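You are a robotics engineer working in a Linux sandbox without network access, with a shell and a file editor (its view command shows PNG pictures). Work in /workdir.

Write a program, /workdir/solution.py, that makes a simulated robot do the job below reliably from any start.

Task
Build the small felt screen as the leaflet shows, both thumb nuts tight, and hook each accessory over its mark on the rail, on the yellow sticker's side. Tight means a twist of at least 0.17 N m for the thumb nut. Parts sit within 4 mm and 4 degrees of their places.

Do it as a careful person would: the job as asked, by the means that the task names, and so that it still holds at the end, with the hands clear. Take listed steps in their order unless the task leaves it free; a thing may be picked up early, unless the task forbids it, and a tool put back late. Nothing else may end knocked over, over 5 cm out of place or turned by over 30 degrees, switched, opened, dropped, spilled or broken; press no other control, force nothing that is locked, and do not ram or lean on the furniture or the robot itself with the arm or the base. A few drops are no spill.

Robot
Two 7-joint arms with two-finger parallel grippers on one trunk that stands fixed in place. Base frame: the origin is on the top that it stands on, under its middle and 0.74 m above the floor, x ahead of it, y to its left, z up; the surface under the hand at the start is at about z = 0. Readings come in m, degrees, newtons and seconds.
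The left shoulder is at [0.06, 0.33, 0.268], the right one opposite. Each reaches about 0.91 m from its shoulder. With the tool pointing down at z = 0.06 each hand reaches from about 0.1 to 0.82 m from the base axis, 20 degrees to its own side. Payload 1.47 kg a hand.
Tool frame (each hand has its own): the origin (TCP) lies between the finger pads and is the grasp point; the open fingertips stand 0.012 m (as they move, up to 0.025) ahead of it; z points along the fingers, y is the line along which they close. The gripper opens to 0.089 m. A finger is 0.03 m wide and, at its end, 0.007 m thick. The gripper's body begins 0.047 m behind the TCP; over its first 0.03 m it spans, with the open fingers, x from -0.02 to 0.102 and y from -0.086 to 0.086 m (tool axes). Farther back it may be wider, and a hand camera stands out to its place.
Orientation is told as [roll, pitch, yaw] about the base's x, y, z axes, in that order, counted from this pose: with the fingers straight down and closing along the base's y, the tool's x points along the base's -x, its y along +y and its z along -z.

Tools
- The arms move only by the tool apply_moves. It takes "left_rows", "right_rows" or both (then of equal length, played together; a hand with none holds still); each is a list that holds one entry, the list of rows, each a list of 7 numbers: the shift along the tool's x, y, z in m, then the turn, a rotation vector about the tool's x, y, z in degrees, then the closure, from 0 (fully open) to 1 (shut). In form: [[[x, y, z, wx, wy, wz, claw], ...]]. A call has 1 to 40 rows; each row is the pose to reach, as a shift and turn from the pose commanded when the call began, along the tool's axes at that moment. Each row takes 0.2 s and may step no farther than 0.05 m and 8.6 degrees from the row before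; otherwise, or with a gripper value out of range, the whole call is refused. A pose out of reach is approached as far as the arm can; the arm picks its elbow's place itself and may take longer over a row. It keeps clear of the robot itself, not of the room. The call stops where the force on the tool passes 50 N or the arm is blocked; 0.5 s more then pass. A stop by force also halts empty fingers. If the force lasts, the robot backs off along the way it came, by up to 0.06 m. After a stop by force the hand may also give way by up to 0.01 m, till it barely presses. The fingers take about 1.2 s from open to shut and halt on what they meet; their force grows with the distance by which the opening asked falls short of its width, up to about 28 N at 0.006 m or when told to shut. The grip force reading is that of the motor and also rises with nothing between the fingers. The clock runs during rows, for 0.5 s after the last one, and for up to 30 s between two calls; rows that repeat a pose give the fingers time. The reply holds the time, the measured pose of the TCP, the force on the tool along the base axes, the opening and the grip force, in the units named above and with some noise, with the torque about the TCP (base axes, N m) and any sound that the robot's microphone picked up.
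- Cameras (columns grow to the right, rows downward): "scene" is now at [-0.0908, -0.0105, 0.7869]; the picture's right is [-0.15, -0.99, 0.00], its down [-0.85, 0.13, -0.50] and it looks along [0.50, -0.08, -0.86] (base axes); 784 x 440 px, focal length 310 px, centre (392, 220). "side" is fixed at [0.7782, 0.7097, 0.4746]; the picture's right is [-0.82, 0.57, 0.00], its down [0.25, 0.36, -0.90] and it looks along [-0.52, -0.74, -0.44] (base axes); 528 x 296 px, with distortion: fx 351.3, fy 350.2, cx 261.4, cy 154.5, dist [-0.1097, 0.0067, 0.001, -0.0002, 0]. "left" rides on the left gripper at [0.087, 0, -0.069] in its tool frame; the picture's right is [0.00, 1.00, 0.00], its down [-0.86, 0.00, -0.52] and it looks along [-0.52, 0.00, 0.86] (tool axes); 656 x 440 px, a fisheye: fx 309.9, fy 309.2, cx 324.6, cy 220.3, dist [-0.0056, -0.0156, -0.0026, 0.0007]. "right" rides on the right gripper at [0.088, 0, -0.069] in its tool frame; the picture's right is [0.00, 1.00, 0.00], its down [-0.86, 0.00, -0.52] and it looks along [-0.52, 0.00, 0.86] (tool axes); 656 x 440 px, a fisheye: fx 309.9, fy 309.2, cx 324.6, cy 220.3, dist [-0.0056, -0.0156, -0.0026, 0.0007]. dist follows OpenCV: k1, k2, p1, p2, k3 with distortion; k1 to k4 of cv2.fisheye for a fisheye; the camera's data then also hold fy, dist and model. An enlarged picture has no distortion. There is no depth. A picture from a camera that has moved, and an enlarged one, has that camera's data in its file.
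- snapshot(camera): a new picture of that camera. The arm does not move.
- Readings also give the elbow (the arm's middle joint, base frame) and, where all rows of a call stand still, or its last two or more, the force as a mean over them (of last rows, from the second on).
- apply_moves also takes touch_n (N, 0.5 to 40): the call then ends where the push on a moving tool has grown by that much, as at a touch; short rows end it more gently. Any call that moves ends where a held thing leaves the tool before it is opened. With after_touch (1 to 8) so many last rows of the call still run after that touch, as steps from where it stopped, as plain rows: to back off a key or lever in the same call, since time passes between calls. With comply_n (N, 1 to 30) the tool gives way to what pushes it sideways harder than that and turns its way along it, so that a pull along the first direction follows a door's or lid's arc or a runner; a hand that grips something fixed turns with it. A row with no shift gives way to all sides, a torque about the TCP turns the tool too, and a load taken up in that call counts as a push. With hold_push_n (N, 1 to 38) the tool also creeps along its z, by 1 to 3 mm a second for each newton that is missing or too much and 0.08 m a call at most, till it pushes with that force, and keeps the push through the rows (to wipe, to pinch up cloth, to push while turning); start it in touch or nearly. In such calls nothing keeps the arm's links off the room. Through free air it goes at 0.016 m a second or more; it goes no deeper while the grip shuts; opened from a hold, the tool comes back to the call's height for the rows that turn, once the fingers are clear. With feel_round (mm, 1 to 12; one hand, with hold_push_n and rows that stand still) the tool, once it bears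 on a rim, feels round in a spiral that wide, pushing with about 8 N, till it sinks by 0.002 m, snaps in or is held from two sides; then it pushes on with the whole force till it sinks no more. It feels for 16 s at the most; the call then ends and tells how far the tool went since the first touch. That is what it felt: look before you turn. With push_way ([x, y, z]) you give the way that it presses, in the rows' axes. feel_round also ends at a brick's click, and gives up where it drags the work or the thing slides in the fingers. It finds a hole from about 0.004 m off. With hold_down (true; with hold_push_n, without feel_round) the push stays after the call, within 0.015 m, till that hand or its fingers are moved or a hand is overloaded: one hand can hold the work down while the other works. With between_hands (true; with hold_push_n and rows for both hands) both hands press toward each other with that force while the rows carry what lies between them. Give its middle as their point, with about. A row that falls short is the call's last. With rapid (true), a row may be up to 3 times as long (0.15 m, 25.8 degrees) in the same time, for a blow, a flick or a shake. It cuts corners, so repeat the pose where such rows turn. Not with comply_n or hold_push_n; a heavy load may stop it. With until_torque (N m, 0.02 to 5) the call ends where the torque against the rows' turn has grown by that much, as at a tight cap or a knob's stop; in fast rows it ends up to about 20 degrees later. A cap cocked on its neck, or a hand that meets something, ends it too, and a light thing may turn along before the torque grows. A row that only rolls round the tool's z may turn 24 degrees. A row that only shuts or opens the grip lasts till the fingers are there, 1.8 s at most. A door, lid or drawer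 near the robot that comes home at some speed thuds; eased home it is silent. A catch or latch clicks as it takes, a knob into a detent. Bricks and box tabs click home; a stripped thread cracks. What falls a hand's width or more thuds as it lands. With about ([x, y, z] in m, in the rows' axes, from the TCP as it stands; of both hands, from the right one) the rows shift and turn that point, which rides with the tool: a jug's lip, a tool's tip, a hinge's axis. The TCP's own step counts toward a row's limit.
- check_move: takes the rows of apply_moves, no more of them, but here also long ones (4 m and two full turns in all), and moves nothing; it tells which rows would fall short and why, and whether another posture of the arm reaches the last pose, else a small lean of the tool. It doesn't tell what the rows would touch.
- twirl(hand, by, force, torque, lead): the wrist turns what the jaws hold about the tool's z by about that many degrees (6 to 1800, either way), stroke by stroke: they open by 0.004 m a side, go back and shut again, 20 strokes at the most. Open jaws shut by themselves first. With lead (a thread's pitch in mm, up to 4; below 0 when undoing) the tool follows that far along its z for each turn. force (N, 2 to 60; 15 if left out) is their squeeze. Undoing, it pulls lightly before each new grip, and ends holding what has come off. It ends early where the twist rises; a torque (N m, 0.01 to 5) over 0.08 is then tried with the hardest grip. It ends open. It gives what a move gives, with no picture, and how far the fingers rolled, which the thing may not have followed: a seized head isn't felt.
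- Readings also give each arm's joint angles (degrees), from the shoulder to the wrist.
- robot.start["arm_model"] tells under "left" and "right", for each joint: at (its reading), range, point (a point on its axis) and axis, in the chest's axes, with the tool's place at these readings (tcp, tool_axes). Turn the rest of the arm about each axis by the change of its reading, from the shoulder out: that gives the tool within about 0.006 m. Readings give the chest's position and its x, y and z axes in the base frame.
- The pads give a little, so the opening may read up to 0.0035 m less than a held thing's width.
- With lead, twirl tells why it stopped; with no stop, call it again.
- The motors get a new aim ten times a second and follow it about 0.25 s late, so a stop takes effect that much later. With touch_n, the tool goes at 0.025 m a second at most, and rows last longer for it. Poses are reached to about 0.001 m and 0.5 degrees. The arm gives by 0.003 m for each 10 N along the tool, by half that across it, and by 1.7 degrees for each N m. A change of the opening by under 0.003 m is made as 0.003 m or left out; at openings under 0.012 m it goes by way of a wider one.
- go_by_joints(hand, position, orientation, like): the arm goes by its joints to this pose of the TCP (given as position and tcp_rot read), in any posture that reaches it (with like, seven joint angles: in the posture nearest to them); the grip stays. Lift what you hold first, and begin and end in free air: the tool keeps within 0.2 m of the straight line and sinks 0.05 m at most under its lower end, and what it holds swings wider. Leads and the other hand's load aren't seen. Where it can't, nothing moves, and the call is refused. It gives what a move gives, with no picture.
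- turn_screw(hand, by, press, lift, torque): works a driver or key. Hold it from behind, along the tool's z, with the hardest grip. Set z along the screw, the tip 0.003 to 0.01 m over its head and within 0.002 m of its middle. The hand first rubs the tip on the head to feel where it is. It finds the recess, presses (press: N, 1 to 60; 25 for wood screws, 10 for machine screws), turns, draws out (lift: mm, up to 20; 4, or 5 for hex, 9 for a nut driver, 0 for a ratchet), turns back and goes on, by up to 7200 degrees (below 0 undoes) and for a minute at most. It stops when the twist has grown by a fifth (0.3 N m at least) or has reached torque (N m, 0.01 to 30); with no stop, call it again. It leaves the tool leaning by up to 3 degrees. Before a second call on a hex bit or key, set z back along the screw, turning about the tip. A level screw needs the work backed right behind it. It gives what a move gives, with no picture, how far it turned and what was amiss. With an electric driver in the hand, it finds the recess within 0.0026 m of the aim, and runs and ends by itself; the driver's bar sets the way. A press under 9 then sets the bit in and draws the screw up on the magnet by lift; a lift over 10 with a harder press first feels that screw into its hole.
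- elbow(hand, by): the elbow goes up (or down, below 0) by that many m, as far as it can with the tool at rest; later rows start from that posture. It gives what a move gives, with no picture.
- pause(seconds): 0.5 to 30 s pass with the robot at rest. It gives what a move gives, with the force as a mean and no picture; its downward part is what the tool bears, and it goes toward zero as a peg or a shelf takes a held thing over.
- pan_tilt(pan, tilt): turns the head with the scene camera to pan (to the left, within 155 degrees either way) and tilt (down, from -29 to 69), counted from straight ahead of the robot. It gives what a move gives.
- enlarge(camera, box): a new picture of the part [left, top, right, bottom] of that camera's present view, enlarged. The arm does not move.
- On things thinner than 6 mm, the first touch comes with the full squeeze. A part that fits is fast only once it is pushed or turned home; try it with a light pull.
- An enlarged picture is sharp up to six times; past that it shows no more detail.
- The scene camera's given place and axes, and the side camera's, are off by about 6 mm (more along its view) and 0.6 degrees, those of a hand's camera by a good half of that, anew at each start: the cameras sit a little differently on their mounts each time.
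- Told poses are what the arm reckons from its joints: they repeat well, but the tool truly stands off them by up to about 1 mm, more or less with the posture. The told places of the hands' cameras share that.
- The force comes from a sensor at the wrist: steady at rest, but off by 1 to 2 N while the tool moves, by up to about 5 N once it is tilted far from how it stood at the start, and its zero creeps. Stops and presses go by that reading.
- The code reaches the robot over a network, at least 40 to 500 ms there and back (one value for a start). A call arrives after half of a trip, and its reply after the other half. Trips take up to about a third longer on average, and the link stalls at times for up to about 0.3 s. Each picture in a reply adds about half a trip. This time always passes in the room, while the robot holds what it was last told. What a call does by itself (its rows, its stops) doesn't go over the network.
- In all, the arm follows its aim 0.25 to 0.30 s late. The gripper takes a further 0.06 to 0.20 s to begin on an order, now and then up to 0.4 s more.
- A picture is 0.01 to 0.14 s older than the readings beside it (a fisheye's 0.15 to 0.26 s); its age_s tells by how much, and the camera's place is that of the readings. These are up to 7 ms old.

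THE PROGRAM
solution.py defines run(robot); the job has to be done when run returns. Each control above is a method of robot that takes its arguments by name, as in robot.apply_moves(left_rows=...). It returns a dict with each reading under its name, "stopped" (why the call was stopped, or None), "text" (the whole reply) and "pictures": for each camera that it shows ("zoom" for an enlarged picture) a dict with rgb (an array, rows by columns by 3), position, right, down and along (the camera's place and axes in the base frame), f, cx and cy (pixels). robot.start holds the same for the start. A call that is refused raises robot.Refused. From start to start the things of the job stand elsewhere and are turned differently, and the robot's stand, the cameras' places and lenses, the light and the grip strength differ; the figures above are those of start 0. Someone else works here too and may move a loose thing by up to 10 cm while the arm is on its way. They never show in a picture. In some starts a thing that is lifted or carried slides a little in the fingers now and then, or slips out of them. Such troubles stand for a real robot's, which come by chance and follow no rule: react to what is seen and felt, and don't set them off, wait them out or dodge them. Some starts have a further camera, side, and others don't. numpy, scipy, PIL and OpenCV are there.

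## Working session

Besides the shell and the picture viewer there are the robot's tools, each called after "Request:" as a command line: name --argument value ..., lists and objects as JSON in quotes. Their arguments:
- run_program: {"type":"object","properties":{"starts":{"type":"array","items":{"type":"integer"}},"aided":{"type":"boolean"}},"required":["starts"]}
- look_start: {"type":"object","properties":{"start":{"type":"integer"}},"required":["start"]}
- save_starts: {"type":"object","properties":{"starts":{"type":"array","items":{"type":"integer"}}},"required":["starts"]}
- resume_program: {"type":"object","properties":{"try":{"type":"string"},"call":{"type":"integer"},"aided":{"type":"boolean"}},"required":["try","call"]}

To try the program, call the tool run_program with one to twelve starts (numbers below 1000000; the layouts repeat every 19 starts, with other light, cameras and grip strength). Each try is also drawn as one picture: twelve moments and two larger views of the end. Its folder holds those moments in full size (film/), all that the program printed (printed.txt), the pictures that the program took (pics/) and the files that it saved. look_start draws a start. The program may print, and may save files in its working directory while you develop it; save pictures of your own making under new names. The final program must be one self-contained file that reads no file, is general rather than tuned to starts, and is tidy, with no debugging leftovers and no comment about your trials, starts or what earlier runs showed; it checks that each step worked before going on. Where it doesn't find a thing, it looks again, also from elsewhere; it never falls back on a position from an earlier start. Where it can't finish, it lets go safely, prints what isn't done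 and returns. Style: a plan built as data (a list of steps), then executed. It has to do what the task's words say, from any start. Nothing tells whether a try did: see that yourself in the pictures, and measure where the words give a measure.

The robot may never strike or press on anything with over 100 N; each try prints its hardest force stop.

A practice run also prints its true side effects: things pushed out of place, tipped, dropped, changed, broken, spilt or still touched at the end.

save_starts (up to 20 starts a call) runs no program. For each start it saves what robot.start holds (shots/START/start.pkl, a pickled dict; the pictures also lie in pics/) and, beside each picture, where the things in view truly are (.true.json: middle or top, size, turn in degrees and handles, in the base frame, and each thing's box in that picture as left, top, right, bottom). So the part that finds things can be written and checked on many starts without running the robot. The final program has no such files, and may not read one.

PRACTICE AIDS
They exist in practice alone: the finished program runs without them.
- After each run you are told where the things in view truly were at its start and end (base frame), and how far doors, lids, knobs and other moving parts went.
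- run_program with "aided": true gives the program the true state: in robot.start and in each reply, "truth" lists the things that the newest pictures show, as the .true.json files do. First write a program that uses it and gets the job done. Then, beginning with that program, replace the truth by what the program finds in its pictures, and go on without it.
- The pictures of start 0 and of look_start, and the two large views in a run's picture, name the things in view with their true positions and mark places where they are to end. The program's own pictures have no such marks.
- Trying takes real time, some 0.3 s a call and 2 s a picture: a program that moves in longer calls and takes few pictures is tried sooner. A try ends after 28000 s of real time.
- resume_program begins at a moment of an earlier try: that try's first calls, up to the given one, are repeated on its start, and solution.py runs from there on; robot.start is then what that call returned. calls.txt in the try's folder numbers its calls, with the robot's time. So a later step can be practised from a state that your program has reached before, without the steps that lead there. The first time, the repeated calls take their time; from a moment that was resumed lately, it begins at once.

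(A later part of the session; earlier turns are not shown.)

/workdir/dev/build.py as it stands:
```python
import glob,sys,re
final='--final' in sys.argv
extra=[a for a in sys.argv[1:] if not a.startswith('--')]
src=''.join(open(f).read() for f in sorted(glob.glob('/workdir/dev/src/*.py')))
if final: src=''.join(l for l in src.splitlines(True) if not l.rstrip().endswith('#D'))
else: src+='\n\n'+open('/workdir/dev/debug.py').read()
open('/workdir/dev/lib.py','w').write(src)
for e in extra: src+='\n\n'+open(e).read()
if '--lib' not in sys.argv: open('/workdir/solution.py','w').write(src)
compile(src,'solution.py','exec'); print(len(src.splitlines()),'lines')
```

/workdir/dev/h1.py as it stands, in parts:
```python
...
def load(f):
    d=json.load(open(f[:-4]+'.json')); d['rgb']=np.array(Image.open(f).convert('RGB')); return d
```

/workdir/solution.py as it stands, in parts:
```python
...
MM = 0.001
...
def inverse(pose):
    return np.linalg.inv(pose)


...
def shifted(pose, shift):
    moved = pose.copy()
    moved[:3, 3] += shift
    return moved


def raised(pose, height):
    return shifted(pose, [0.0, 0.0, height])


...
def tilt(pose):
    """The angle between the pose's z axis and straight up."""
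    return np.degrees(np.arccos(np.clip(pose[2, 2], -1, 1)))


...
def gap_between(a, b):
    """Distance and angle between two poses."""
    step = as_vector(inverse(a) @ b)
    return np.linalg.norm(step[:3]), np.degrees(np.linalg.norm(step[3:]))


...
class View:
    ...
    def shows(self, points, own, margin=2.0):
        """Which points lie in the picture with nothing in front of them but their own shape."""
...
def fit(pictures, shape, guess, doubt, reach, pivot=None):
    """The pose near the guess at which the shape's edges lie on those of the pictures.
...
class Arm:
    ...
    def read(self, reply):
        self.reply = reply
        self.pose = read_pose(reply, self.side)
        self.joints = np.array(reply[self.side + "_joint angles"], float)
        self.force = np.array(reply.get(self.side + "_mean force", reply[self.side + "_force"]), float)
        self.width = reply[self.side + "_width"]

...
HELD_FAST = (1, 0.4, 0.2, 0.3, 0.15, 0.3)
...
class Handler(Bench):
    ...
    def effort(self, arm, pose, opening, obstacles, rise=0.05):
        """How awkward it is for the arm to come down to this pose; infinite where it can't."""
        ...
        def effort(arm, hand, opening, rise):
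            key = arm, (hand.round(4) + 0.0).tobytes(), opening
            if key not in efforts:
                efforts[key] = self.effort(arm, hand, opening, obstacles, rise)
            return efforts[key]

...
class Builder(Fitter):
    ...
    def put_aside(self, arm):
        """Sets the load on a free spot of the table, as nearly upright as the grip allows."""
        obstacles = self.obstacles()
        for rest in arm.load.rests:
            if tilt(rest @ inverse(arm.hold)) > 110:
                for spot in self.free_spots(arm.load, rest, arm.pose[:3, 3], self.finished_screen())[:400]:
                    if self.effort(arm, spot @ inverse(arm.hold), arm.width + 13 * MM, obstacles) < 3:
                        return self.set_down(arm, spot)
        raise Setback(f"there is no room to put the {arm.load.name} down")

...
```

View /workdir/runs/053_start200/film.png

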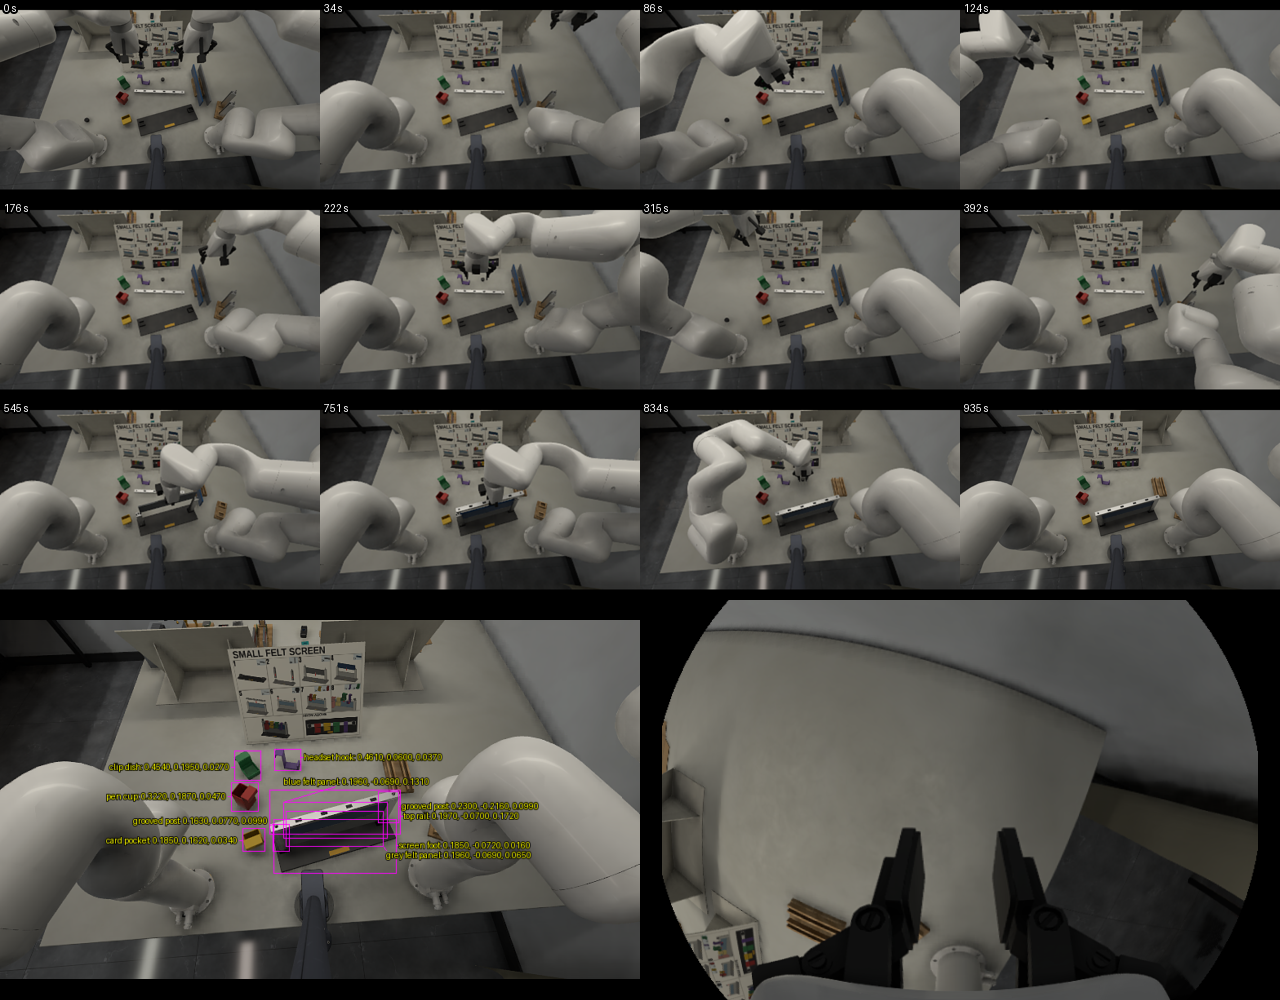

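```bash
cd /workdir && grep -n "def travel" -A62 solution.py; grep -n "def withdraw" -A16 solution.py; grep -n "def release" -A22 solution.py; grep -n "    def reach" -A16 solution.py;  grep -n "    def move" -A22 solution.py; grep -n "def set_down" -A20 solution.py; grep -n "def free_spots" -A24 solution.py
```

```text
1340:    def travel(self, arm, goal):
1341-        """Takes the hand to the pose by the lowest way that keeps well clear of everything."""
1342-        best = -np.inf, None
1343-        for stops, gap, enough in self.routes(arm, goal):
1344-            best = max(best, (gap, stops), key=lambda route: route[0])
1345-            if gap >= enough > 0:
1346-                break
1347-        if best[1] is None:
1348-            raise Setback(f"there is no free way for the {arm.side} hand")
1349-        for stop in best[1][1:]:
1350-            if np.abs(stop - arm.joints).max() > 3:
1351-                arm.swing(stop)
1352-        arm.reach(goal)
1353-
1354-    def lookout(self, arm, azimuth):
1355-        """The pose high over the table from which a hand overlooks it, turned outward by azimuth."""
1356-        x, y = arm.chain.shoulder[:2]
1357-        return frame(x, y, SAFE_HEIGHT, azimuth * np.sign(y)) @ frame(0.4, yaw=180, pitch=22) @ FINGERS_DOWN
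1358-
1359-    def park(self, arm):
1360-        goal = self.lookout(arm, 70)
1361-        if gap_between(arm.pose, goal)[0] > 0.02:
1362-            self.travel(arm, goal)
1363-
1364-    def viewpoint(self, arm, point, yaw, distance, aside):
1365-        """A free pose from which the hand's camera sees the point, as near to this yaw as can be.
1366-        The hand stays ahead of the trunk and, while something is lost, above all that can stand on the table."""
1367-        obstacles, screens = self.obstacles(), self.obstacles(self.lost())
1368-        least = 0.04, -np.inf, 0.23 if self.lost() else 0.0
1369-        ray = np.array([-0.3, aside, 1.0]) / np.hypot(1.044, aside)
1370-        ways = itertools.product((0, 180, 45, -45, 90, -90, 135, -135), (0, -18, 18, -35, 35), (0, 0.04, 0.09, 0.16))
1371-        for turn, lean, more in sorted(ways, key=lambda w: min(abs(w[0]), 70) / 25 + abs(w[1]) / 18 + w[2] / 0.05):
1372-            seen_at = arm.mount[:3, 3] + (distance + more) * ray
1373-            pose = frame(*point, yaw + turn, lean) @ FINGERS_DOWN @ frame(*-seen_at)
1374-            postures, eye = arm.chain.postures(pose), (pose @ arm.mount)[:3, 3]
1375-            if (len(postures) and all(pose[:3, 3] > least) and self.clearance(arm, postures[0], obstacles) > 18 * MM
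1376-                    and screens.distance(np.linspace(eye, point, 30)[:-6]) > 4 * MM
1377-                    and not self.crowding(arm, [pose])):
1378-                return pose
1379-        raise Setback(f"the {arm.side} hand's camera cannot get near enough")
1380-
1381-    def look(self, arm, point, yaw, distance, margin, aside=0.0):
1382-        self.travel(arm, self.viewpoint(arm, point, yaw, distance, aside))
1383-        return arm.photograph(self.covers, point, margin)
1384-
1385-    def best_match(self, pictures, shape, guess, distance, angle, doubt=ON_TABLE):
1386-        """The rating and the pose near the guess that goes best with the pictures."""
1387-        starts = [guess]
1388-        for picture in pictures:
1389-            starts += itertools.islice(search(picture, shape, guess, distance, angle), 2)
1390-        poses = [fit(pictures, shape, start, doubt, 3 * MM) for start in starts]
1391-        best = max(((likeness(pictures, shape, pose), pose) for pose in poses),
1392-                   key=lambda match: match[0] - lengths(carry(match[1] - guess, shape.middle)))
1393-        return best
1394-
1395-    def group_shape(self, group):
1396-        if len(group) == 1 and np.allclose(group[leader(group)], frame()):
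1397-            return self.things[leader(group)].shape
1398-        shape = Shape()
1399-        for name, place in group.items():
1400-            shape.include(self.things[name].shape, place)
1401-        return shape
1402-
1753:    def withdraw(self, arm):
1754-        """Lifts the hand straight up till it is clear, or its load is."""
1755-        skin = carry(arm.hold, arm.load.shape.skin) if arm.load else gripper_shape(round(arm.width, 3)).skin
1756-        arm.move(raised(arm.aim, self.free_height(carry(arm.pose, skin), self.obstacles())), 5 * MM)
1757-
1758-    def release(self, arm):
1759-        """Lets go of what is between the fingers and lifts the hand clear."""
1760-        if arm.load:
1761-            arm.load.pose, arm.load = arm.pose @ arm.hold, None
1762-        if arm.closure == 1:
1763-            arm.open_to(arm.width + 12 * MM)
1764-        self.withdraw(arm)
1765-
1766-    def free_spots(self, thing, rest, near, extra):
1767-        """Poses for the thing on the table amid the other things, the roomiest and nearest first."""
1768-        obstacles = self.obstacles([thing], extra)
1769-        corners = [carry(other.pose, other.shape.corners())[:, :2] for other in self.standing([self.things["leaflet"]])]
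1758:    def release(self, arm):
1759-        """Lets go of what is between the fingers and lifts the hand clear."""
1760-        if arm.load:
1761-            arm.load.pose, arm.load = arm.pose @ arm.hold, None
1762-        if arm.closure == 1:
1763-            arm.open_to(arm.width + 12 * MM)
1764-        self.withdraw(arm)
1765-
1766-    def free_spots(self, thing, rest, near, extra):
1767-        """Poses for the thing on the table amid the other things, the roomiest and nearest first."""
1768-        obstacles = self.obstacles([thing], extra)
1769-        corners = [carry(other.pose, other.shape.corners())[:, :2] for other in self.standing([self.things["leaflet"]])]
1770-        columns = np.array([(-0.04, 0), *(arm.chain.shoulder[:2] for arm in self.arms)])
1771-        amid = Delaunay(np.vstack([*corners, columns]))
1772-        centred, spots = shifted(rest, carry(rest, thing.shape.middle) * (-1, -1, 0)), []
1773-        for x, y, yaw in itertools.product(np.arange(0.14, 0.6, 0.03), np.arange(-0.6, 0.6, 0.03), range(0, 360, 45)):
1774-            pose = frame(x, y, 0, yaw) @ centred
1775-            if amid.find_simplex(carry(pose, thing.shape.corners())[:, :2]).min() >= 0:
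1776-                gap = obstacles.distance(carry(pose, thing.shape.skin[::3]))
1777-                cramped = max(0, 0.26 - lengths(columns - (x, y)).min())
1778-                if gap > 20 * MM:
1779-                    spots.append((lengths((x, y) - near[:2]) + 8 * max(0, 0.07 - gap) + 8 * cramped, pose))
1780-        return [pose for _, pose in sorted(spots, key=lambda spot: spot[0])]
915:    def reach(self, goal, pace=20 * MM, **options):
916-        """As move, but the arm has to get there."""
917-        stopped = self.move(goal, pace, **options)
918-        distance, angle = gap_between(self.pose, goal)
919-        if stopped or distance > 3 * MM or angle > 2:
920-            raise Setback(f"the {self.side} hand fell short ({stopped or 'out of reach'})")
921-
922-    def steer(self, goal, point, pace=2 * MM, **options):
923-        """Goes to the pose, and shifts the hand till the point (in its axes) is over its place."""
924-        aim = goal
925-        for enough in (0.55, 0.55, 0.7, 0.85, 1.0, 1.2, 1.4):
926-            self.reach(aim, pace, **options)
927-            miss = (carry(goal, point) - carry(self.pose, point)) * (1, 1, 0)
928-            if np.abs(miss).max() < enough * MM:
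929-                break
930-            aim = shifted(aim, miss * 0.7)
931-
909:    def move(self, goal, pace=20 * MM, rest=1, **options):
910-        """Goes straight to the pose, by pace for each row, and rests there for some rows."""
911-        way = as_vector(inverse(self.aim) @ goal)
912-        count = int(np.clip(np.ceil(max(lengths(way[:3]) / pace, np.degrees(lengths(way[3:])) / 6)), 1, 40 - rest))
913-        return self.play([way * min(row / count, 1) for row in range(1, count + rest + 1)], **options)
914-
915-    def reach(self, goal, pace=20 * MM, **options):
916-        """As move, but the arm has to get there."""
917-        stopped = self.move(goal, pace, **options)
918-        distance, angle = gap_between(self.pose, goal)
919-        if stopped or distance > 3 * MM or angle > 2:
920-            raise Setback(f"the {self.side} hand fell short ({stopped or 'out of reach'})")
921-
922-    def steer(self, goal, point, pace=2 * MM, **options):
923-        """Goes to the pose, and shifts the hand till the point (in its axes) is over its place."""
924-        aim = goal
925-        for enough in (0.55, 0.55, 0.7, 0.85, 1.0, 1.2, 1.4):
926-            self.reach(aim, pace, **options)
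927-            miss = (carry(goal, point) - carry(self.pose, point)) * (1, 1, 0)
928-            if np.abs(miss).max() < enough * MM:
929-                break
930-            aim = shifted(aim, miss * 0.7)
931-
1782:    def set_down(self, arm, spot):
1783-        """Stands the load on the table; it has to be looked at again before it is taken."""
1784-        thing = arm.load
1785-        arm.berths.append(spot)
1786-        self.travel(arm, raised(spot @ inverse(arm.hold), 40 * MM))
1787-        self.check_hold(arm, [arm.photograph(self.covers)])
1788-        arm.move(raised(spot @ inverse(arm.hold), 12 * MM), 4 * MM, touch_n=4)
1789-        if not arm.move(raised(arm.aim, -22 * MM), 1 * MM, rest=0, touch_n=3):
1790-            raise Setback(f"the {thing.name} does not reach the table")
1791-        self.release(arm)
1792-        thing.pose, thing.lost = spot, True
1793-
1794-    def meetings(self, giver, taker):
1795-        """Grips for the taker that are nearer to the load's top than the giver's, each with a pose
1796-        of the load in the air at which both hands lean down toward it."""
1797-        thing, held = giver.load, inverse(giver.hold)
1798-        hand = Obstacles().add_thing(gripper_shape(round(giver.width, 3)), held)
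1799-        for rest in thing.rests:
1800-            for _, grip in thing.usable_grips([rest]):
1801-                up, across = -held[:3, 2] - grip.pose[:3, 2], held[:3, 2] - grip.pose[:3, 2]
1802-                skin = carry(grip.pose, gripper_shape(grip.opening).skin)
1766:    def free_spots(self, thing, rest, near, extra):
1767-        """Poses for the thing on the table amid the other things, the roomiest and nearest first."""
1768-        obstacles = self.obstacles([thing], extra)
1769-        corners = [carry(other.pose, other.shape.corners())[:, :2] for other in self.standing([self.things["leaflet"]])]
1770-        columns = np.array([(-0.04, 0), *(arm.chain.shoulder[:2] for arm in self.arms)])
1771-        amid = Delaunay(np.vstack([*corners, columns]))
1772-        centred, spots = shifted(rest, carry(rest, thing.shape.middle) * (-1, -1, 0)), []
1773-        for x, y, yaw in itertools.product(np.arange(0.14, 0.6, 0.03), np.arange(-0.6, 0.6, 0.03), range(0, 360, 45)):
1774-            pose = frame(x, y, 0, yaw) @ centred
1775-            if amid.find_simplex(carry(pose, thing.shape.corners())[:, :2]).min() >= 0:
1776-                gap = obstacles.distance(carry(pose, thing.shape.skin[::3]))
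1777-                cramped = max(0, 0.26 - lengths(columns - (x, y)).min())
1778-                if gap > 20 * MM:
1779-                    spots.append((lengths((x, y) - near[:2]) + 8 * max(0, 0.07 - gap) + 8 * cramped, pose))
1780-        return [pose for _, pose in sorted(spots, key=lambda spot: spot[0])]
1781-
1782-    def set_down(self, arm, spot):
1783-        """Stands the load on the table; it has to be looked at again before it is taken."""
1784-        thing = arm.load
1785-        arm.berths.append(spot)
1786-        self.travel(arm, raised(spot @ inverse(arm.hold), 40 * MM))
1787-        self.check_hold(arm, [arm.photograph(self.covers)])
1788-        arm.move(raised(spot @ inverse(arm.hold), 12 * MM), 4 * MM, touch_n=4)
1789-        if not arm.move(raised(arm.aim, -22 * MM), 1 * MM, rest=0, touch_n=3):
1790-            raise Setback(f"the {thing.name} does not reach the table")
```

```bash
cd /workdir && python3 - <<'EOF'
from PIL import Image, ImageDraw
import glob,json
fs=sorted(glob.glob('runs/053_start200/pics/*.png'))[-24:]
pick=[f for f in fs]
W,H=320,215
im=Image.new('RGB',(W*6,H*4))
for i,f in enumerate(pick):
    a=Image.open(f).convert('RGB').resize((W,H)).point(lambda v:int(255*(v/255)**0.7)); ImageDraw.Draw(a).text((4,4),f.split('/')[-1],fill=(255,255,0)); im.paste(a,(i%6*W,i//6*H))
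    j=json.load(open(f[:-4]+'.json')); print(f.split('/')[-1],[round(x,4) for x in j['position']])
im.save('dev/t200.png')
EOF
grep -n "def screw_on" -A14 solution.py; grep -n "def check_hold" -A28 solution.py; grep -n "def effort" -A26 solution.py; grep -n "def nut" -A12 solution.py; grep -n "    def take" -A44 solution.py
```

```text
547_zoom.png [0.2829, -0.2212, 0.31]
548_right.png [0.2829, -0.2212, 0.31]
580_zoom.png [0.2319, 0.0163, 0.3638]
584_zoom.png [0.2946, -0.2466, 0.3633]
585_right.png [0.2946, -0.2465, 0.3634]
621_zoom.png [0.524, -0.0684, 0.2066]
624_zoom.png [0.559, -0.0677, 0.142]
646_zoom.png [0.1805, -0.0082, 0.3193]
647_left.png [0.1804, -0.0082, 0.3194]
649_zoom.png [0.1767, 0.0224, 0.3274]
650_left.png [0.1767, 0.0223, 0.3275]
653_left.png [0.1769, 0.0219, 0.3107]
663_zoom.png [0.176, 0.0245, 0.3367]
664_left.png [0.176, 0.0245, 0.3366]
668_zoom.png [0.1758, 0.0237, 0.3265]
669_left.png [0.1758, 0.0237, 0.3265]
681_zoom.png [0.1768, 0.0241, 0.3365]
682_left.png [0.1768, 0.0241, 0.3364]
684_zoom.png [0.1768, 0.0242, 0.3262]
685_left.png [0.1768, 0.0242, 0.3263]
696_zoom.png [0.1767, 0.0235, 0.3377]
697_left.png [0.1767, 0.0235, 0.3376]
699_zoom.png [0.1766, 0.024, 0.3268]
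700_left.png [0.1766, 0.024, 0.3268]
2016:    def screw_on(self, arm, place, onto):
2017-        """Sets a thumb nut on its stud, runs it down and tightens it."""
2018-        goal = self.line_up(arm, place, onto, STUD_TOP, (40 * MM, 29 * MM)) @ place
2019-        for offset in AROUND:
2020-            over = shifted(raised(goal, 12 * MM), self.foot[:3, :2] @ offset * MM)
2021-            arm.steer(over @ inverse(arm.hold), arm.hold[:3, 3], touch_n=3)
2022-            if self.press_home(arm, goal, slack=7.5 * MM):
2023-                return self.tighten(arm, self.straighten(arm, goal, place))
2024-            arm.rise(3 * MM, 2 * MM)
2025-        raise Setback(f"the {arm.load.name} does not go onto the stud")
2026-
2027-    def tighten(self, arm, goal):
2028-        """Turns the nut till it is tight. One that binds too early, or never, is undone again."""
2029-        nut, rolled = arm.load, 0.0
2030-        nut.pose, arm.load = goal, None
1720:    def check_hold(arm, pictures):
1721-        """Measures how the load sits in the fingers; it may have slid down or swung in them.
1722-
1723-        A panel is squashed by the grip and seen edge on, so only its sideways place shows.
1724-        """
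1725-        thing, held, pinch = arm.load, arm.pose @ arm.hold, arm.pose @ frame(z=0.015)
1726-        shape, pose = thing.shape, held
1727-        level_edges = shape.with_edges(np.abs(shape.tangents @ held[2, :3]) < 0.7)
1728-
1729-        def sag(pose):
1730-            return np.abs(carry(pose - held, thing.shape.corners())[:, 2]).max()
1731-
1732-        def score(pose):
1733-            rating = (2 * rate(pictures, shape, pose) + rate(pictures, level_edges, pose)) / 3
1734-            return rating - min(8 * sag(pose), 0.08) - 0.15 * (gap_between(pose, held)[1] > 3)
1735-
1736-        if "panel" in thing.name:
1737-            shape = panel_shape("plain", min(arm.width / MM, 9))
1738-            shape.members = thing.shape.members
1739-        else:
1740-            guesses = [raised(held, -drop * MM) for drop in range(0, 36 if "post" in thing.name else 16, 4)]
1741-            guesses += [pinch @ frame(pitch=swing) @ inverse(pinch) @ held for swing in (4, -4, 8, -8, 12, -12)]
1742-            pose = max((fit(pictures, shape, guess, HELD_LOOSE, 2.5 * MM, pinch) for guess in guesses), key=score)
1743-        if sag(pose) < 2 * MM and gap_between(pose, held)[1] < 3:
1744-            pose = fit(pictures, shape, held, HELD_FAST, 2.5 * MM, pinch)
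1745-        arm.hold = inverse(arm.pose) @ pose
1746-
1747-    @staticmethod
1748-    def free_height(points, obstacles):
1624:    def effort(self, arm, pose, opening, obstacles, rise=0.05):
1625-        """How awkward it is for the arm to come down to this pose; infinite where it can't."""
1626-        stops = []
1627-        for height in np.linspace(0, rise, int(rise / 0.1) + 2):
1628-            postures = arm.chain.postures(raised(pose, height))
1629-            if not len(postures):
1630-                return np.inf
1631-            stops.append(min(postures, key=lambda posture: lengths(posture - stops[-1])) if stops else postures[0])
1632-        way = np.vstack([np.linspace(a, b, 4) for a, b in zip(stops, stops[1:])])
1633-        gap = self.clearance(arm, way, obstacles, opening, loaded=False)
1634-        if gap < 1 * MM or np.abs(np.diff(stops, axis=0)).max() > 60:
1635-            return np.inf
1636-        swivel, bend, roll = np.abs(way[:, 2]).max(), way[:, 3], np.abs(way[:, 6]).max()
1637-        return (max(0, 14 - gap / MM) / 3 + swivel / 60 + max(0, bend.max() - 163) / 8 + max(0, 80 - bend.min()) / 25
1638-                + max(0, roll - 145) / 30 + self.crowding(arm, [pose, raised(pose, rise)]))
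1639-
1640-    def choose(self, thing, pose, goals, fitting):
1641-        """The easiest way to take the thing from the pose to one of the goals, which all lie alike."""
1642-        if not goals:
1643-            return Choice()
1644-        obstacles = self.obstacles([thing])
1645-        rise = self.free_height(carry(goals[0], thing.shape.skin), obstacles) + 20 * MM
1646-        best, efforts = Choice(), {}
1647-
1648:        def effort(arm, hand, opening, rise):
1649-            key = arm, (hand.round(4) + 0.0).tobytes(), opening
1650-            if key not in efforts:
1651-                efforts[key] = self.effort(arm, hand, opening, obstacles, rise)
1652-            return efforts[key]
1653-
1654-        for (cost, grip), arm in itertools.product(thing.usable_grips([pose, goals[0]], fitting), self.arms):
1655-            cost += self.grudge(thing, arm, pose @ grip.pose)
1656-            if fitting and "nut" in thing.name and not self.may_roll(arm, goals[0]):
1657-                cost += 10
1658-            if cost < best.cost:
1659-                cost += effort(arm, pose @ grip.pose, grip.opening, self.hover_height(thing, pose, grip))
1660-            for goal in goals:
1661-                if cost < best.cost:
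1662-                    total = cost + effort(arm, goal @ grip.pose, grip.opening, rise)
1663-                    best = cheapest([best, Choice(total, thing, arm, grip, pose @ grip.pose, goal, fitting)])
1664-        return best
1665-
1666-    def may_roll(self, arm, pose):
1667-        """Whether the hand's camera can swing round over the pose without nearing the other arm's base."""
1668-        return lengths((pose[:3, 3] - self.other(arm).chain.shoulder)[:2]) > 0.24
1669-
1670-    @staticmethod
1671-    def hover_height(thing, pose, grip):
1672-        """How far above its grip the hand is clear of the thing."""
1673-        return carry(pose, thing.shape.corners())[:, 2].max() + 50 * MM - (pose @ grip.pose)[2, 3]
1674-
300:def nut_shape():
301-    shape = Shape("dark")
302-    shape.drum(7.8, 0, 11)
303-    shape.drum(12.3, 11, 21.7)
304-    shape.circle(0, 0, 0.1, 7.8, 20)
305-    shape.circle(0, 0, 11.2, 12.2, 28)
306-    shape.circle(0, 0, 21.5, 12.2, 28)
307-    shape.paint("dark", (0, -6, 6), (0, -6, 6), (21,))
308-    return shape
309-
310-
311-def accessory_shape(colour, width, height, depth, rim):
312-    """The origin lies under the middle of the hook's gap, and y points to the hook's lip."""
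--
1161:def nut():
1162-    turns = range(0, 360, 30)
1163-    return Thing(nut_shape(), turns, [(0, 0, 15)], [(0, 68), (0, 90), (0, 180)],
1164-                 [fitting_grips(6, 25, turns, (0,)), *(grips_all_round((0, 0, 16), 25, turns, 0, d) for d in (11, 3))])
1165-
1166-
1167-def make_things():
1168-    things = {
1169-        "leaflet": Thing(leaflet_shape()),
1170-        "foot": Thing(foot_shape(), sights=[(-150, 12.5, 25), (150, 12.5, 25)]),
1171-        "post holder": Thing(post_holder_shape(), (0, 180)),
1172-        "panel holder": Thing(panel_holder_shape(), (0, 180)),
1173-        "first post": post(),
1690:    def take(self, choice):
1691-        """Looks at the thing from near by, grips it and lifts it clear."""
1692-        thing, arm, grip = choice.thing, choice.arm, choice.grip
1693-        self.last_try = choice
1694-        self.park(self.other(arm))
1695-        arm.open_to(grip.opening)
1696-        pictures = self.close_views(arm, thing, heading(thing.pose @ grip.pose @ FINGERS_DOWN))
1697-        turn = 12 * thing.shows_yaw(thing.pose)
1698-        self.update(thing, *self.best_match(pictures, thing.shape, thing.pose, 20 * MM, turn))
1699-        self.travel(arm, raised(thing.pose @ grip.pose, self.hover_height(thing, thing.pose, grip)))
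1700-        picture = arm.photograph(self.covers, carry(thing.pose @ grip.pose, (0, 0, 0.015)), 50 * MM)
1701-        pose = fit([picture], thing.shape, thing.pose, (1, 1, 0.4, 0.1, 0.1, 0.3), 2 * MM)
1702-        self.update(thing, rate([picture], thing.shape, pose), pose)
1703-        self.regroup(thing, {}, frame())
1704-        self.grasp(arm, thing, grip)
1705-        self.withdraw(arm)
1706-
1707-    @staticmethod
1708-    def grasp(arm, thing, grip):
1709-        """Goes the last bit to the thing and shuts the fingers on it."""
1710-        thing.lost = True
1711-        arm.reach(thing.pose @ grip.pose, 4 * MM, touch_n=6)
1712-        arm.open_to(0)
1713-        if not -4.5 * MM < arm.width - grip.width < (2 if grip.for_fitting else 4) * MM:
1714-            raise Setback(f"the grip on the {thing.name} failed")
1715-        thing.lost = False
1716-        arm.load, arm.hold, arm.berths = thing, inverse(arm.pose) @ thing.pose, [thing.pose]
1717-        arm.hold[1, 3] = inverse(grip.pose)[1, 3]
1718-
1719-    @staticmethod
1720-    def check_hold(arm, pictures):
1721-        """Measures how the load sits in the fingers; it may have slid down or swung in them.
1722-
1723-        A panel is squashed by the grip and seen edge on, so only its sideways place shows.
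1724-        """
1725-        thing, held, pinch = arm.load, arm.pose @ arm.hold, arm.pose @ frame(z=0.015)
1726-        shape, pose = thing.shape, held
1727-        level_edges = shape.with_edges(np.abs(shape.tangents @ held[2, :3]) < 0.7)
1728-
1729-        def sag(pose):
1730-            return np.abs(carry(pose - held, thing.shape.corners())[:, 2]).max()
1731-
1732-        def score(pose):
1733-            rating = (2 * rate(pictures, shape, pose) + rate(pictures, level_edges, pose)) / 3
1734-            return rating - min(8 * sag(pose), 0.08) - 0.15 * (gap_between(pose, held)[1] > 3)
```

View /workdir/dev/t200.png

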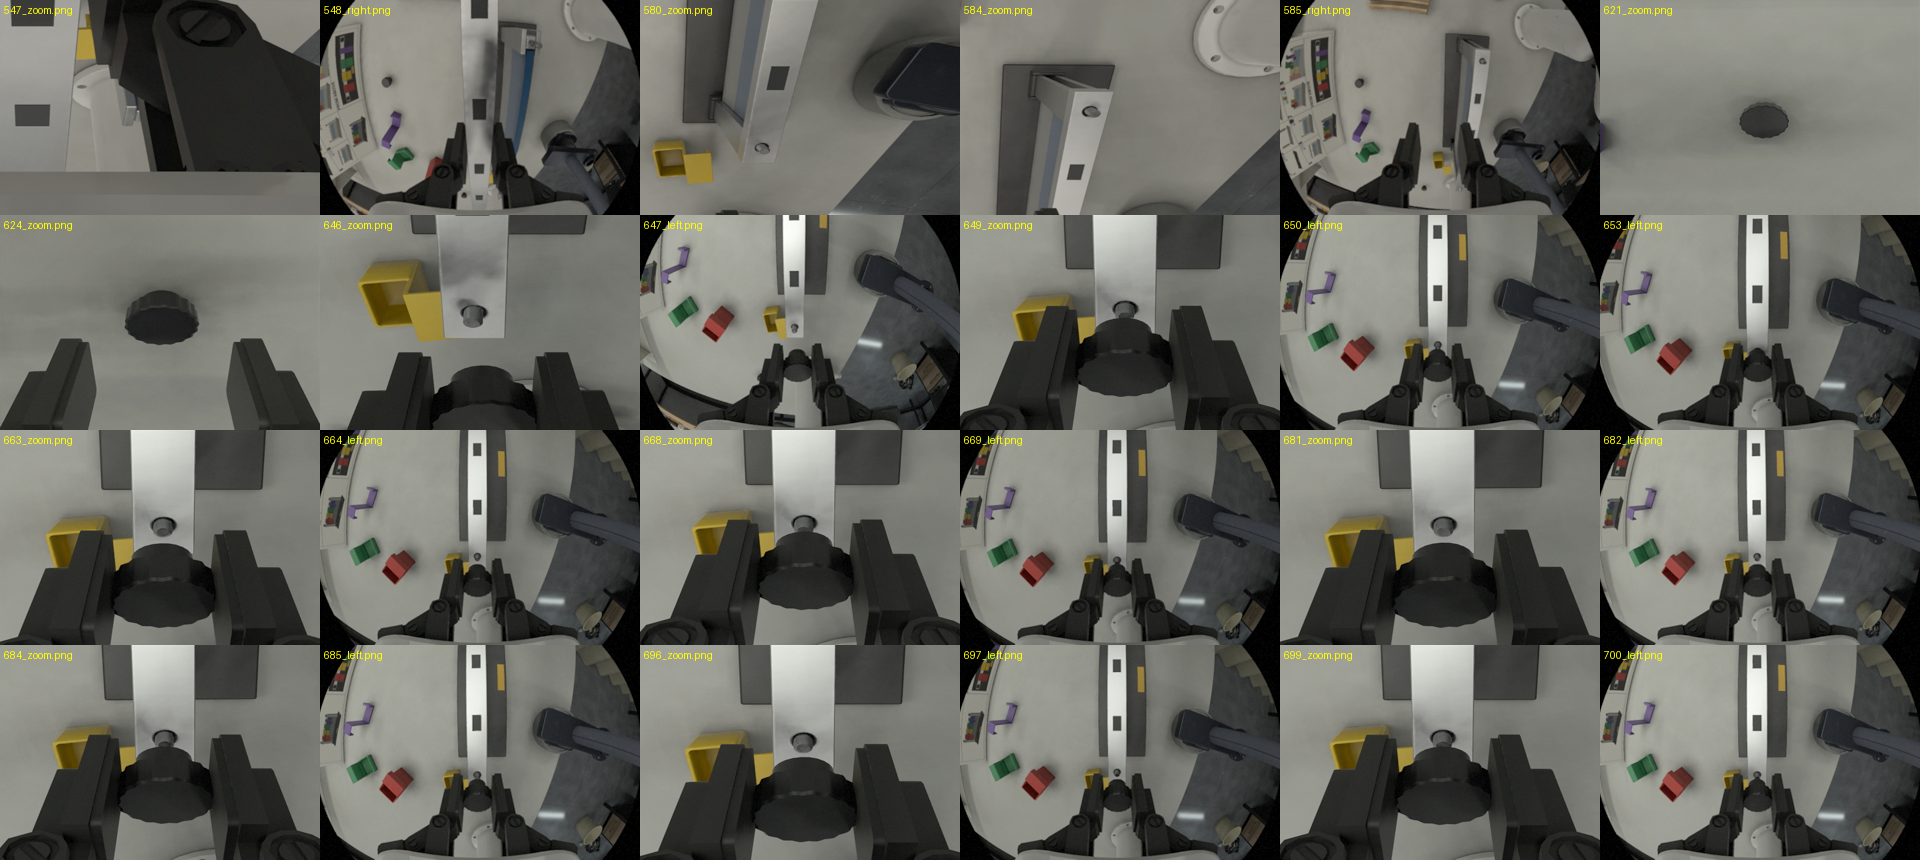

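```bash
cd /workdir && python3 - <<'EOF'
from PIL import Image, ImageDraw
import glob,json,numpy as np
def js(f): return json.load(open(f[:-4]+'.json'))
def show(f):
    j=js(f); return f.split('/')[-3][-3:]+' '+f.split('/')[-1]+' '+str(np.round(j['position'],4))+' along '+str(np.round(j['along'],3))
sel=['runs/053_start200/pics/647_left.png','runs/053_start200/pics/650_left.png','runs/053_start200/pics/700_left.png']
good=[f for f in sorted(glob.glob('runs/052_start181/pics/*_left.png'),key=lambda f:int(f.split('/')[-1].split('_')[0])) if 0.30<js(f)['position'][2]<0.325 and abs(js(f)['position'][0]-0.17)<0.1 and abs(js(f)['position'][1]-0.05)<0.13]
sel+=good[:3]
im=Image.new('RGB',(480*3,480*2))
for i,f in enumerate(sel):
    print(show(f)); a=Image.open(f).convert('RGB').crop((265,230,385,350)).resize((480,480),Image.LANCZOS).point(lambda v:int(255*(v/255)**0.5)); ImageDraw.Draw(a).text((4,4),f[-30:],fill=(255,255,0)); im.paste(a,(i%3*480,i//3*480))
im.save('dev/t200b.png')
EOF
grep -nE "^HELD_|^ON_TABLE" solution.py; grep -n "^def fitting_grips" -A8 solution.py; grep -n "^def tilt" -A4 solution.py; grep -n "def clearance" -A22 solution.py; grep -n "def crowding" -A14 solution.py
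```

```text
200 647_left.png [ 0.1804 -0.0082  0.3194] along [-0.117  0.502 -0.857]
200 650_left.png [0.1767 0.0223 0.3275] along [-0.053  0.222 -0.974]
200 700_left.png [0.1766 0.024  0.3268] along [-0.056  0.211 -0.976]
181 665_left.png [ 0.1821 -0.0076  0.3193] along [-0.119  0.502 -0.857]
181 668_left.png [ 0.1825 -0.0073  0.3086] along [-0.114  0.503 -0.857]
1208:ON_TABLE = (5, 5, 0.7, 0.1, 0.1, 4)
1595:HELD_FAST = (1, 0.4, 0.2, 0.3, 0.15, 0.3)
1596:HELD_LOOSE = (2, 0.6, 3, 0.6, 3, 0.6)
1045:def fitting_grips(floor, width, yaws, leans):
1046-    """Grips from above with the fingertips down to a height (mm), leaning about the closing line."""
1047-    for yaw, lean in itertools.product(yaws, {*leans, *np.negative(leans)}):
1048-        share = np.sin(np.radians(lean)) * MM
1049-        tips = frame(yaw=yaw) @ frame(-14 * share, 0, floor * MM + 16 * abs(share), pitch=lean)
1050-        yield Grip(tips @ FINGERS_DOWN @ frame(z=-fingertip_reach(width * MM)), width * MM, 0.0, True)
1051-
1052-
1053-def grips_all_round(point, width, yaws=(0, 180), roll=0, depth=11):
81:def tilt(pose):
82-    """The angle between the pose's z axis and straight up."""
83-    return np.degrees(np.arccos(np.clip(pose[2, 2], -1, 1)))
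84-
85-
1260:    def clearance(self, arm, postures, obstacles, opening=None, loaded=True):
1261-        """The least gap that the arm, its gripper and its load keep at these postures."""
1262-        tools, limbs = arm.chain.tool_poses(postures), arm.chain.limbs(postures)
1263-        hand = carry_all(tools, gripper_shape(round(arm.width if opening is None else opening, 3)).skin)
1264-        lowest = hand[..., 2].min()
1265-        gaps = [obstacles.distance(hand), obstacles.distance(*limbs), self.body[arm].distance(hand),
1266-                self.body[arm].distance(*limbs), arm.base.distance(hand)]
1267-        if loaded and arm.load:
1268-            load = carry_all(tools @ arm.hold, arm.load.shape.skin)
1269-            gaps += [obstacles.distance(load), self.body[arm].distance(load), arm.base.distance(load)]
1270-            lowest = min(lowest, load[..., 2].min())
1271-        return min(*gaps, 10 * lowest, lowest + 15 * MM)
1272-
1273-    def crowding(self, arm, poses):
1274-        """What speaks against poses near the robot itself: that it keeps the hand from one of
1275-        them, or from going a little farther back."""
1276-        hand = carry_all(np.array(poses), gripper_shape(0.04).skin)
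1277-        if min(self.body[arm].distance(hand), arm.base.distance(hand)) > 40 * MM:
1278-            return 0
1279-        self.park(self.other(arm))
1280-        return next((cost for cost, back in ((12, 0), (2, 10 * MM))
1281-                     if not all(arm.may_reach(shifted(pose, (-back, 0, 0))) for pose in poses)), 0)
1282-
1273:    def crowding(self, arm, poses):
1274-        """What speaks against poses near the robot itself: that it keeps the hand from one of
1275-        them, or from going a little farther back."""
1276-        hand = carry_all(np.array(poses), gripper_shape(0.04).skin)
1277-        if min(self.body[arm].distance(hand), arm.base.distance(hand)) > 40 * MM:
1278-            return 0
1279-        self.park(self.other(arm))
1280-        return next((cost for cost, back in ((12, 0), (2, 10 * MM))
1281-                     if not all(arm.may_reach(shifted(pose, (-back, 0, 0))) for pose in poses)), 0)
1282-
1283-    def overhead(self, arm, joints, height, pull):
1284-        """A posture like this one with the hand at least so high, and drawn toward the roomy middle
1285-        of its range by the share pull, or by more if it takes that."""
1286-        pose = arm.chain.tool_poses(joints)[0]
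1287-        if pose[2, 3] >= height and not pull:
```

View /workdir/dev/t200b.png

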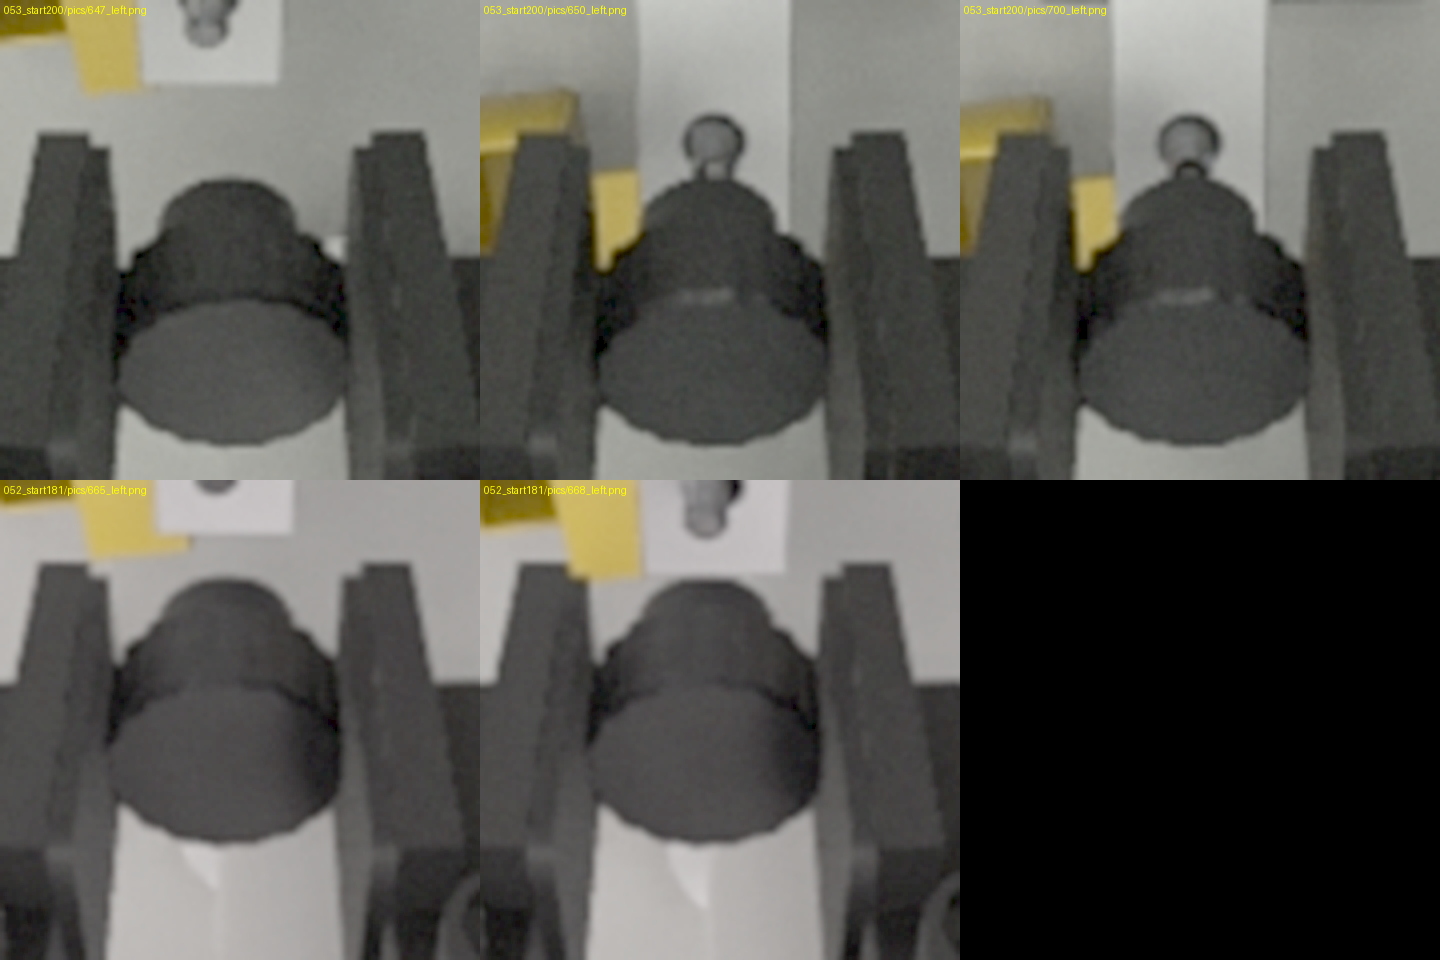

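```bash
cd /workdir && python3 - <<'EOF'
import glob
def sub(old,new):
    ps=[f for f in glob.glob('/workdir/dev/src/*.py') if old in open(f).read()]
    assert len(ps)==1,(old,ps); s=open(ps[0]).read(); assert s.count(old)==1; open(ps[0],'w').write(s.replace(old,new))
sub('''        A panel is squashed by the grip and seen edge on, so only its sideways place shows.
''','''        A panel is squashed by the grip and seen edge on, so only its sideways place shows.
        A nut is too light to swing far: one that seems to have sits off the middle of the pads.
''')
sub('''            pose = fit(pictures, shape, held, HELD_FAST, 2.5 * MM, pinch)
''','''            pose = fit(pictures, shape, held, HELD_FAST, 2.5 * MM, pinch)
        elif "nut" in thing.name and gap_between(pose, held)[1] > 5:
            guesses = [shifted(held, pinch[:3, 0] * shift * MM) for shift in (0, 3, -3, 6, -6)]
            pose = max((fit(pictures, shape, guess, HELD_FAST, 2.5 * MM, pinch) for guess in guesses), key=score)
''')
sub('''        """Sets the load on a free spot of the table, as nearly upright as the grip allows."""
''','''        """Sets the load on a free spot of the table, as nearly upright as the grip allows.
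        Where no way is easy, an awkward one will do, even if the fingers touch down first."""
''')
sub('''        for rest in arm.load.rests:
            if tilt(rest @ inverse(arm.hold)) > 110:
''','''        for (limit, lift), rest in itertools.product(((3, 0), (10, 8 * MM)), arm.load.rests):
            if tilt(rest @ inverse(arm.hold)) > 110:
''')
sub('''                    if self.effort(arm, spot @ inverse(arm.hold), arm.width + 13 * MM, obstacles) < 3:
''','''                    if self.effort(arm, raised(spot @ inverse(arm.hold), lift), arm.width + 13 * MM, obstacles) < limit:
''')
EOF
python3 dev/build.py --final && cp solution.py dev/final_v10.py && diff dev/final_v9.py solution.py; awk 'length>120' solution.py; grep -n "^def shifted" -A6 solution.py; grep -n "^def raised" -A3 solution.py; python3 -c "import solution; print('imports')"
```

```text
2307 lines
1723a1724
>         A nut is too light to swing far: one that seems to have sits off the middle of the pads.
1744a1746,1748
>         elif "nut" in thing.name and gap_between(pose, held)[1] > 5:
>             guesses = [shifted(held, pinch[:3, 0] * shift * MM) for shift in (0, 3, -3, 6, -6)]
>             pose = max((fit(pictures, shape, guess, HELD_FAST, 2.5 * MM, pinch) for guess in guesses), key=score)
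2131c2135,2136
<         """Sets the load on a free spot of the table, as nearly upright as the grip allows."""
---
>         """Sets the load on a free spot of the table, as nearly upright as the grip allows.
>         Where no way is easy, an awkward one will do, even if the fingers touch down first."""
2133c2138
<         for rest in arm.load.rests:
---
>         for (limit, lift), rest in itertools.product(((3, 0), (10, 8 * MM)), arm.load.rests):
2136c2141
<                     if self.effort(arm, spot @ inverse(arm.hold), arm.width + 13 * MM, obstacles) < 3:
---
>                     if self.effort(arm, raised(spot @ inverse(arm.hold), lift), arm.width + 13 * MM, obstacles) < limit:
67:def shifted(pose, shift):
68-    moved = pose.copy()
69-    moved[:3, 3] += shift
70-    return moved
71-
72-
73-def raised(pose, height):
73:def raised(pose, height):
74-    return shifted(pose, [0.0, 0.0, height])
75-
76-
imports
```

Request:
run_program --starts '[200,203]' --aided false

```text
start 200: the program ran to its end; ended at 1636 s after 990 calls; force stops 0; side effects: none; picture: runs/054_start200/film.png
truly, at the start (base frame, m): screen foot middle [0.185, -0.072, 0.016], turned -77.0 degrees; grooved post middle [0.185, -0.389, 0.101], turned -115.0 degrees; grooved post middle [0.248, -0.419, 0.101], turned -115.0 degrees; grey felt panel middle [0.395, -0.329, 0.045], turned 0.0 degrees; blue felt panel middle [0.395, -0.281, 0.045], turned 0.0 degrees; top rail middle [0.378, -0.037, 0.007], turned -96.0 degrees; pen cup middle [0.322, 0.187, 0.047], turned 147.0 degrees; card pocket middle [0.185, 0.162, 0.034], turned 110.0 degrees; clip dish middle [0.454, 0.195, 0.027], turned -55.0 degrees; headset hook middle [0.461, 0.06, 0.037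], turned -13.0 degrees; thumb nut middle [0.472, -0.068, 0.011], turned -25.0 degrees; thumb nut middle [0.21, 0.401, 0.011], turned -89.0 degrees; panel holder middle [0.395, -0.305, 0.014], turned -90.0 degrees; leaflet middle [0.663, 0.003, 0.133], turned -89.0 degrees; post holder middle [0.216, -0.404, 0.014], turned -115.0 degrees
truly, at the end (base frame, m): screen foot middle [0.185, -0.072, 0.016], turned -77.0 degrees; grooved post middle [0.23, -0.216, 0.099], turned -78.0 degrees; grooved post middle [0.163, 0.077, 0.099], turned -78.0 degrees; grey felt panel middle [0.197, -0.069, 0.065], turned -77.0 degrees; blue felt panel middle [0.197, -0.069, 0.131], turned -77.0 degrees; top rail middle [0.196, -0.069, 0.172], turned 103.0 degrees; pen cup middle [0.156, 0.02, 0.135], turned -77.0 degrees; card pocket middle [0.175, -0.042, 0.148], turned -77.0 degrees; clip dish middle [0.181, -0.106, 0.155], turned -77.0 degrees; headset hook middle [0.196, -0.167, 0.145], turned -77.0 degrees; thumb nut middle [0.163, 0.077, 0.19], turned 54.0 degrees; thumb nut middle [0.229, -0.216, 0.19], turned -1.0 degrees

start 203: the program ran to its end; ended at 1594 s after 1011 calls; force stops 0; side effects: none; picture: runs/054_start203/film.png
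truly, at the start (base frame, m): screen foot middle [0.317, -0.036, 0.016], turned 97.0 degrees; grooved post middle [0.374, -0.406, 0.101], turned -111.0 degrees; grooved post middle [0.439, -0.431, 0.101], turned -111.0 degrees; grey felt panel middle [0.339, -0.303, 0.045], turned 0.0 degrees; blue felt panel middle [0.339, -0.255, 0.045], turned 0.0 degrees; top rail middle [0.149, -0.011, 0.007], turned 78.0 degrees; pen cup middle [0.33, 0.33, 0.047], turned -125.0 degrees; card pocket middle [0.444, -0.019, 0.034], turned 168.0 degrees; clip dish middle [0.21, 0.245, 0.027], turned 39.0 degrees; headset hook middle [0.224, 0.379, 0.037], turned -147.0 degrees; thumb nut middle [0.433, 0.246, 0.011], turned -155.0 degrees; thumb nut middle [0.329, 0.251, 0.011], turned 150.0 degrees; leaflet middle [0.654, 0.002, 0.133], turned -90.0 degrees; panel holder middle [0.339, -0.279, 0.014], turned -90.0 degrees
truly, at the end (base frame, m): screen foot middle [0.317, -0.036, 0.016], turned 97.0 degrees; grooved post middle [0.287, 0.111, 0.099], turned -84.0 degrees; grooved post middle [0.322, -0.187, 0.099], turned -84.0 degrees; grey felt panel middle [0.304, -0.037, 0.065], turned 97.0 degrees; blue felt panel middle [0.305, -0.038, 0.131], turned 97.0 degrees; top rail middle [0.304, -0.038, 0.172], turned 97.0 degrees; pen cup middle [0.333, -0.132, 0.135], turned 97.0 degrees; card pocket middle [0.322, -0.069, 0.148], turned 97.0 degrees; clip dish middle [0.322, -0.002, 0.155], turned 97.0 degrees; headset hook middle [0.315, 0.059, 0.145], turned 97.0 degrees; thumb nut middle [0.322, -0.187, 0.19], turned 160.0 degrees; thumb nut middle [0.287, 0.111, 0.19], turned -44.0 degrees
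clip dish at +32 mm along the foot: the clip dish is not where it was
```

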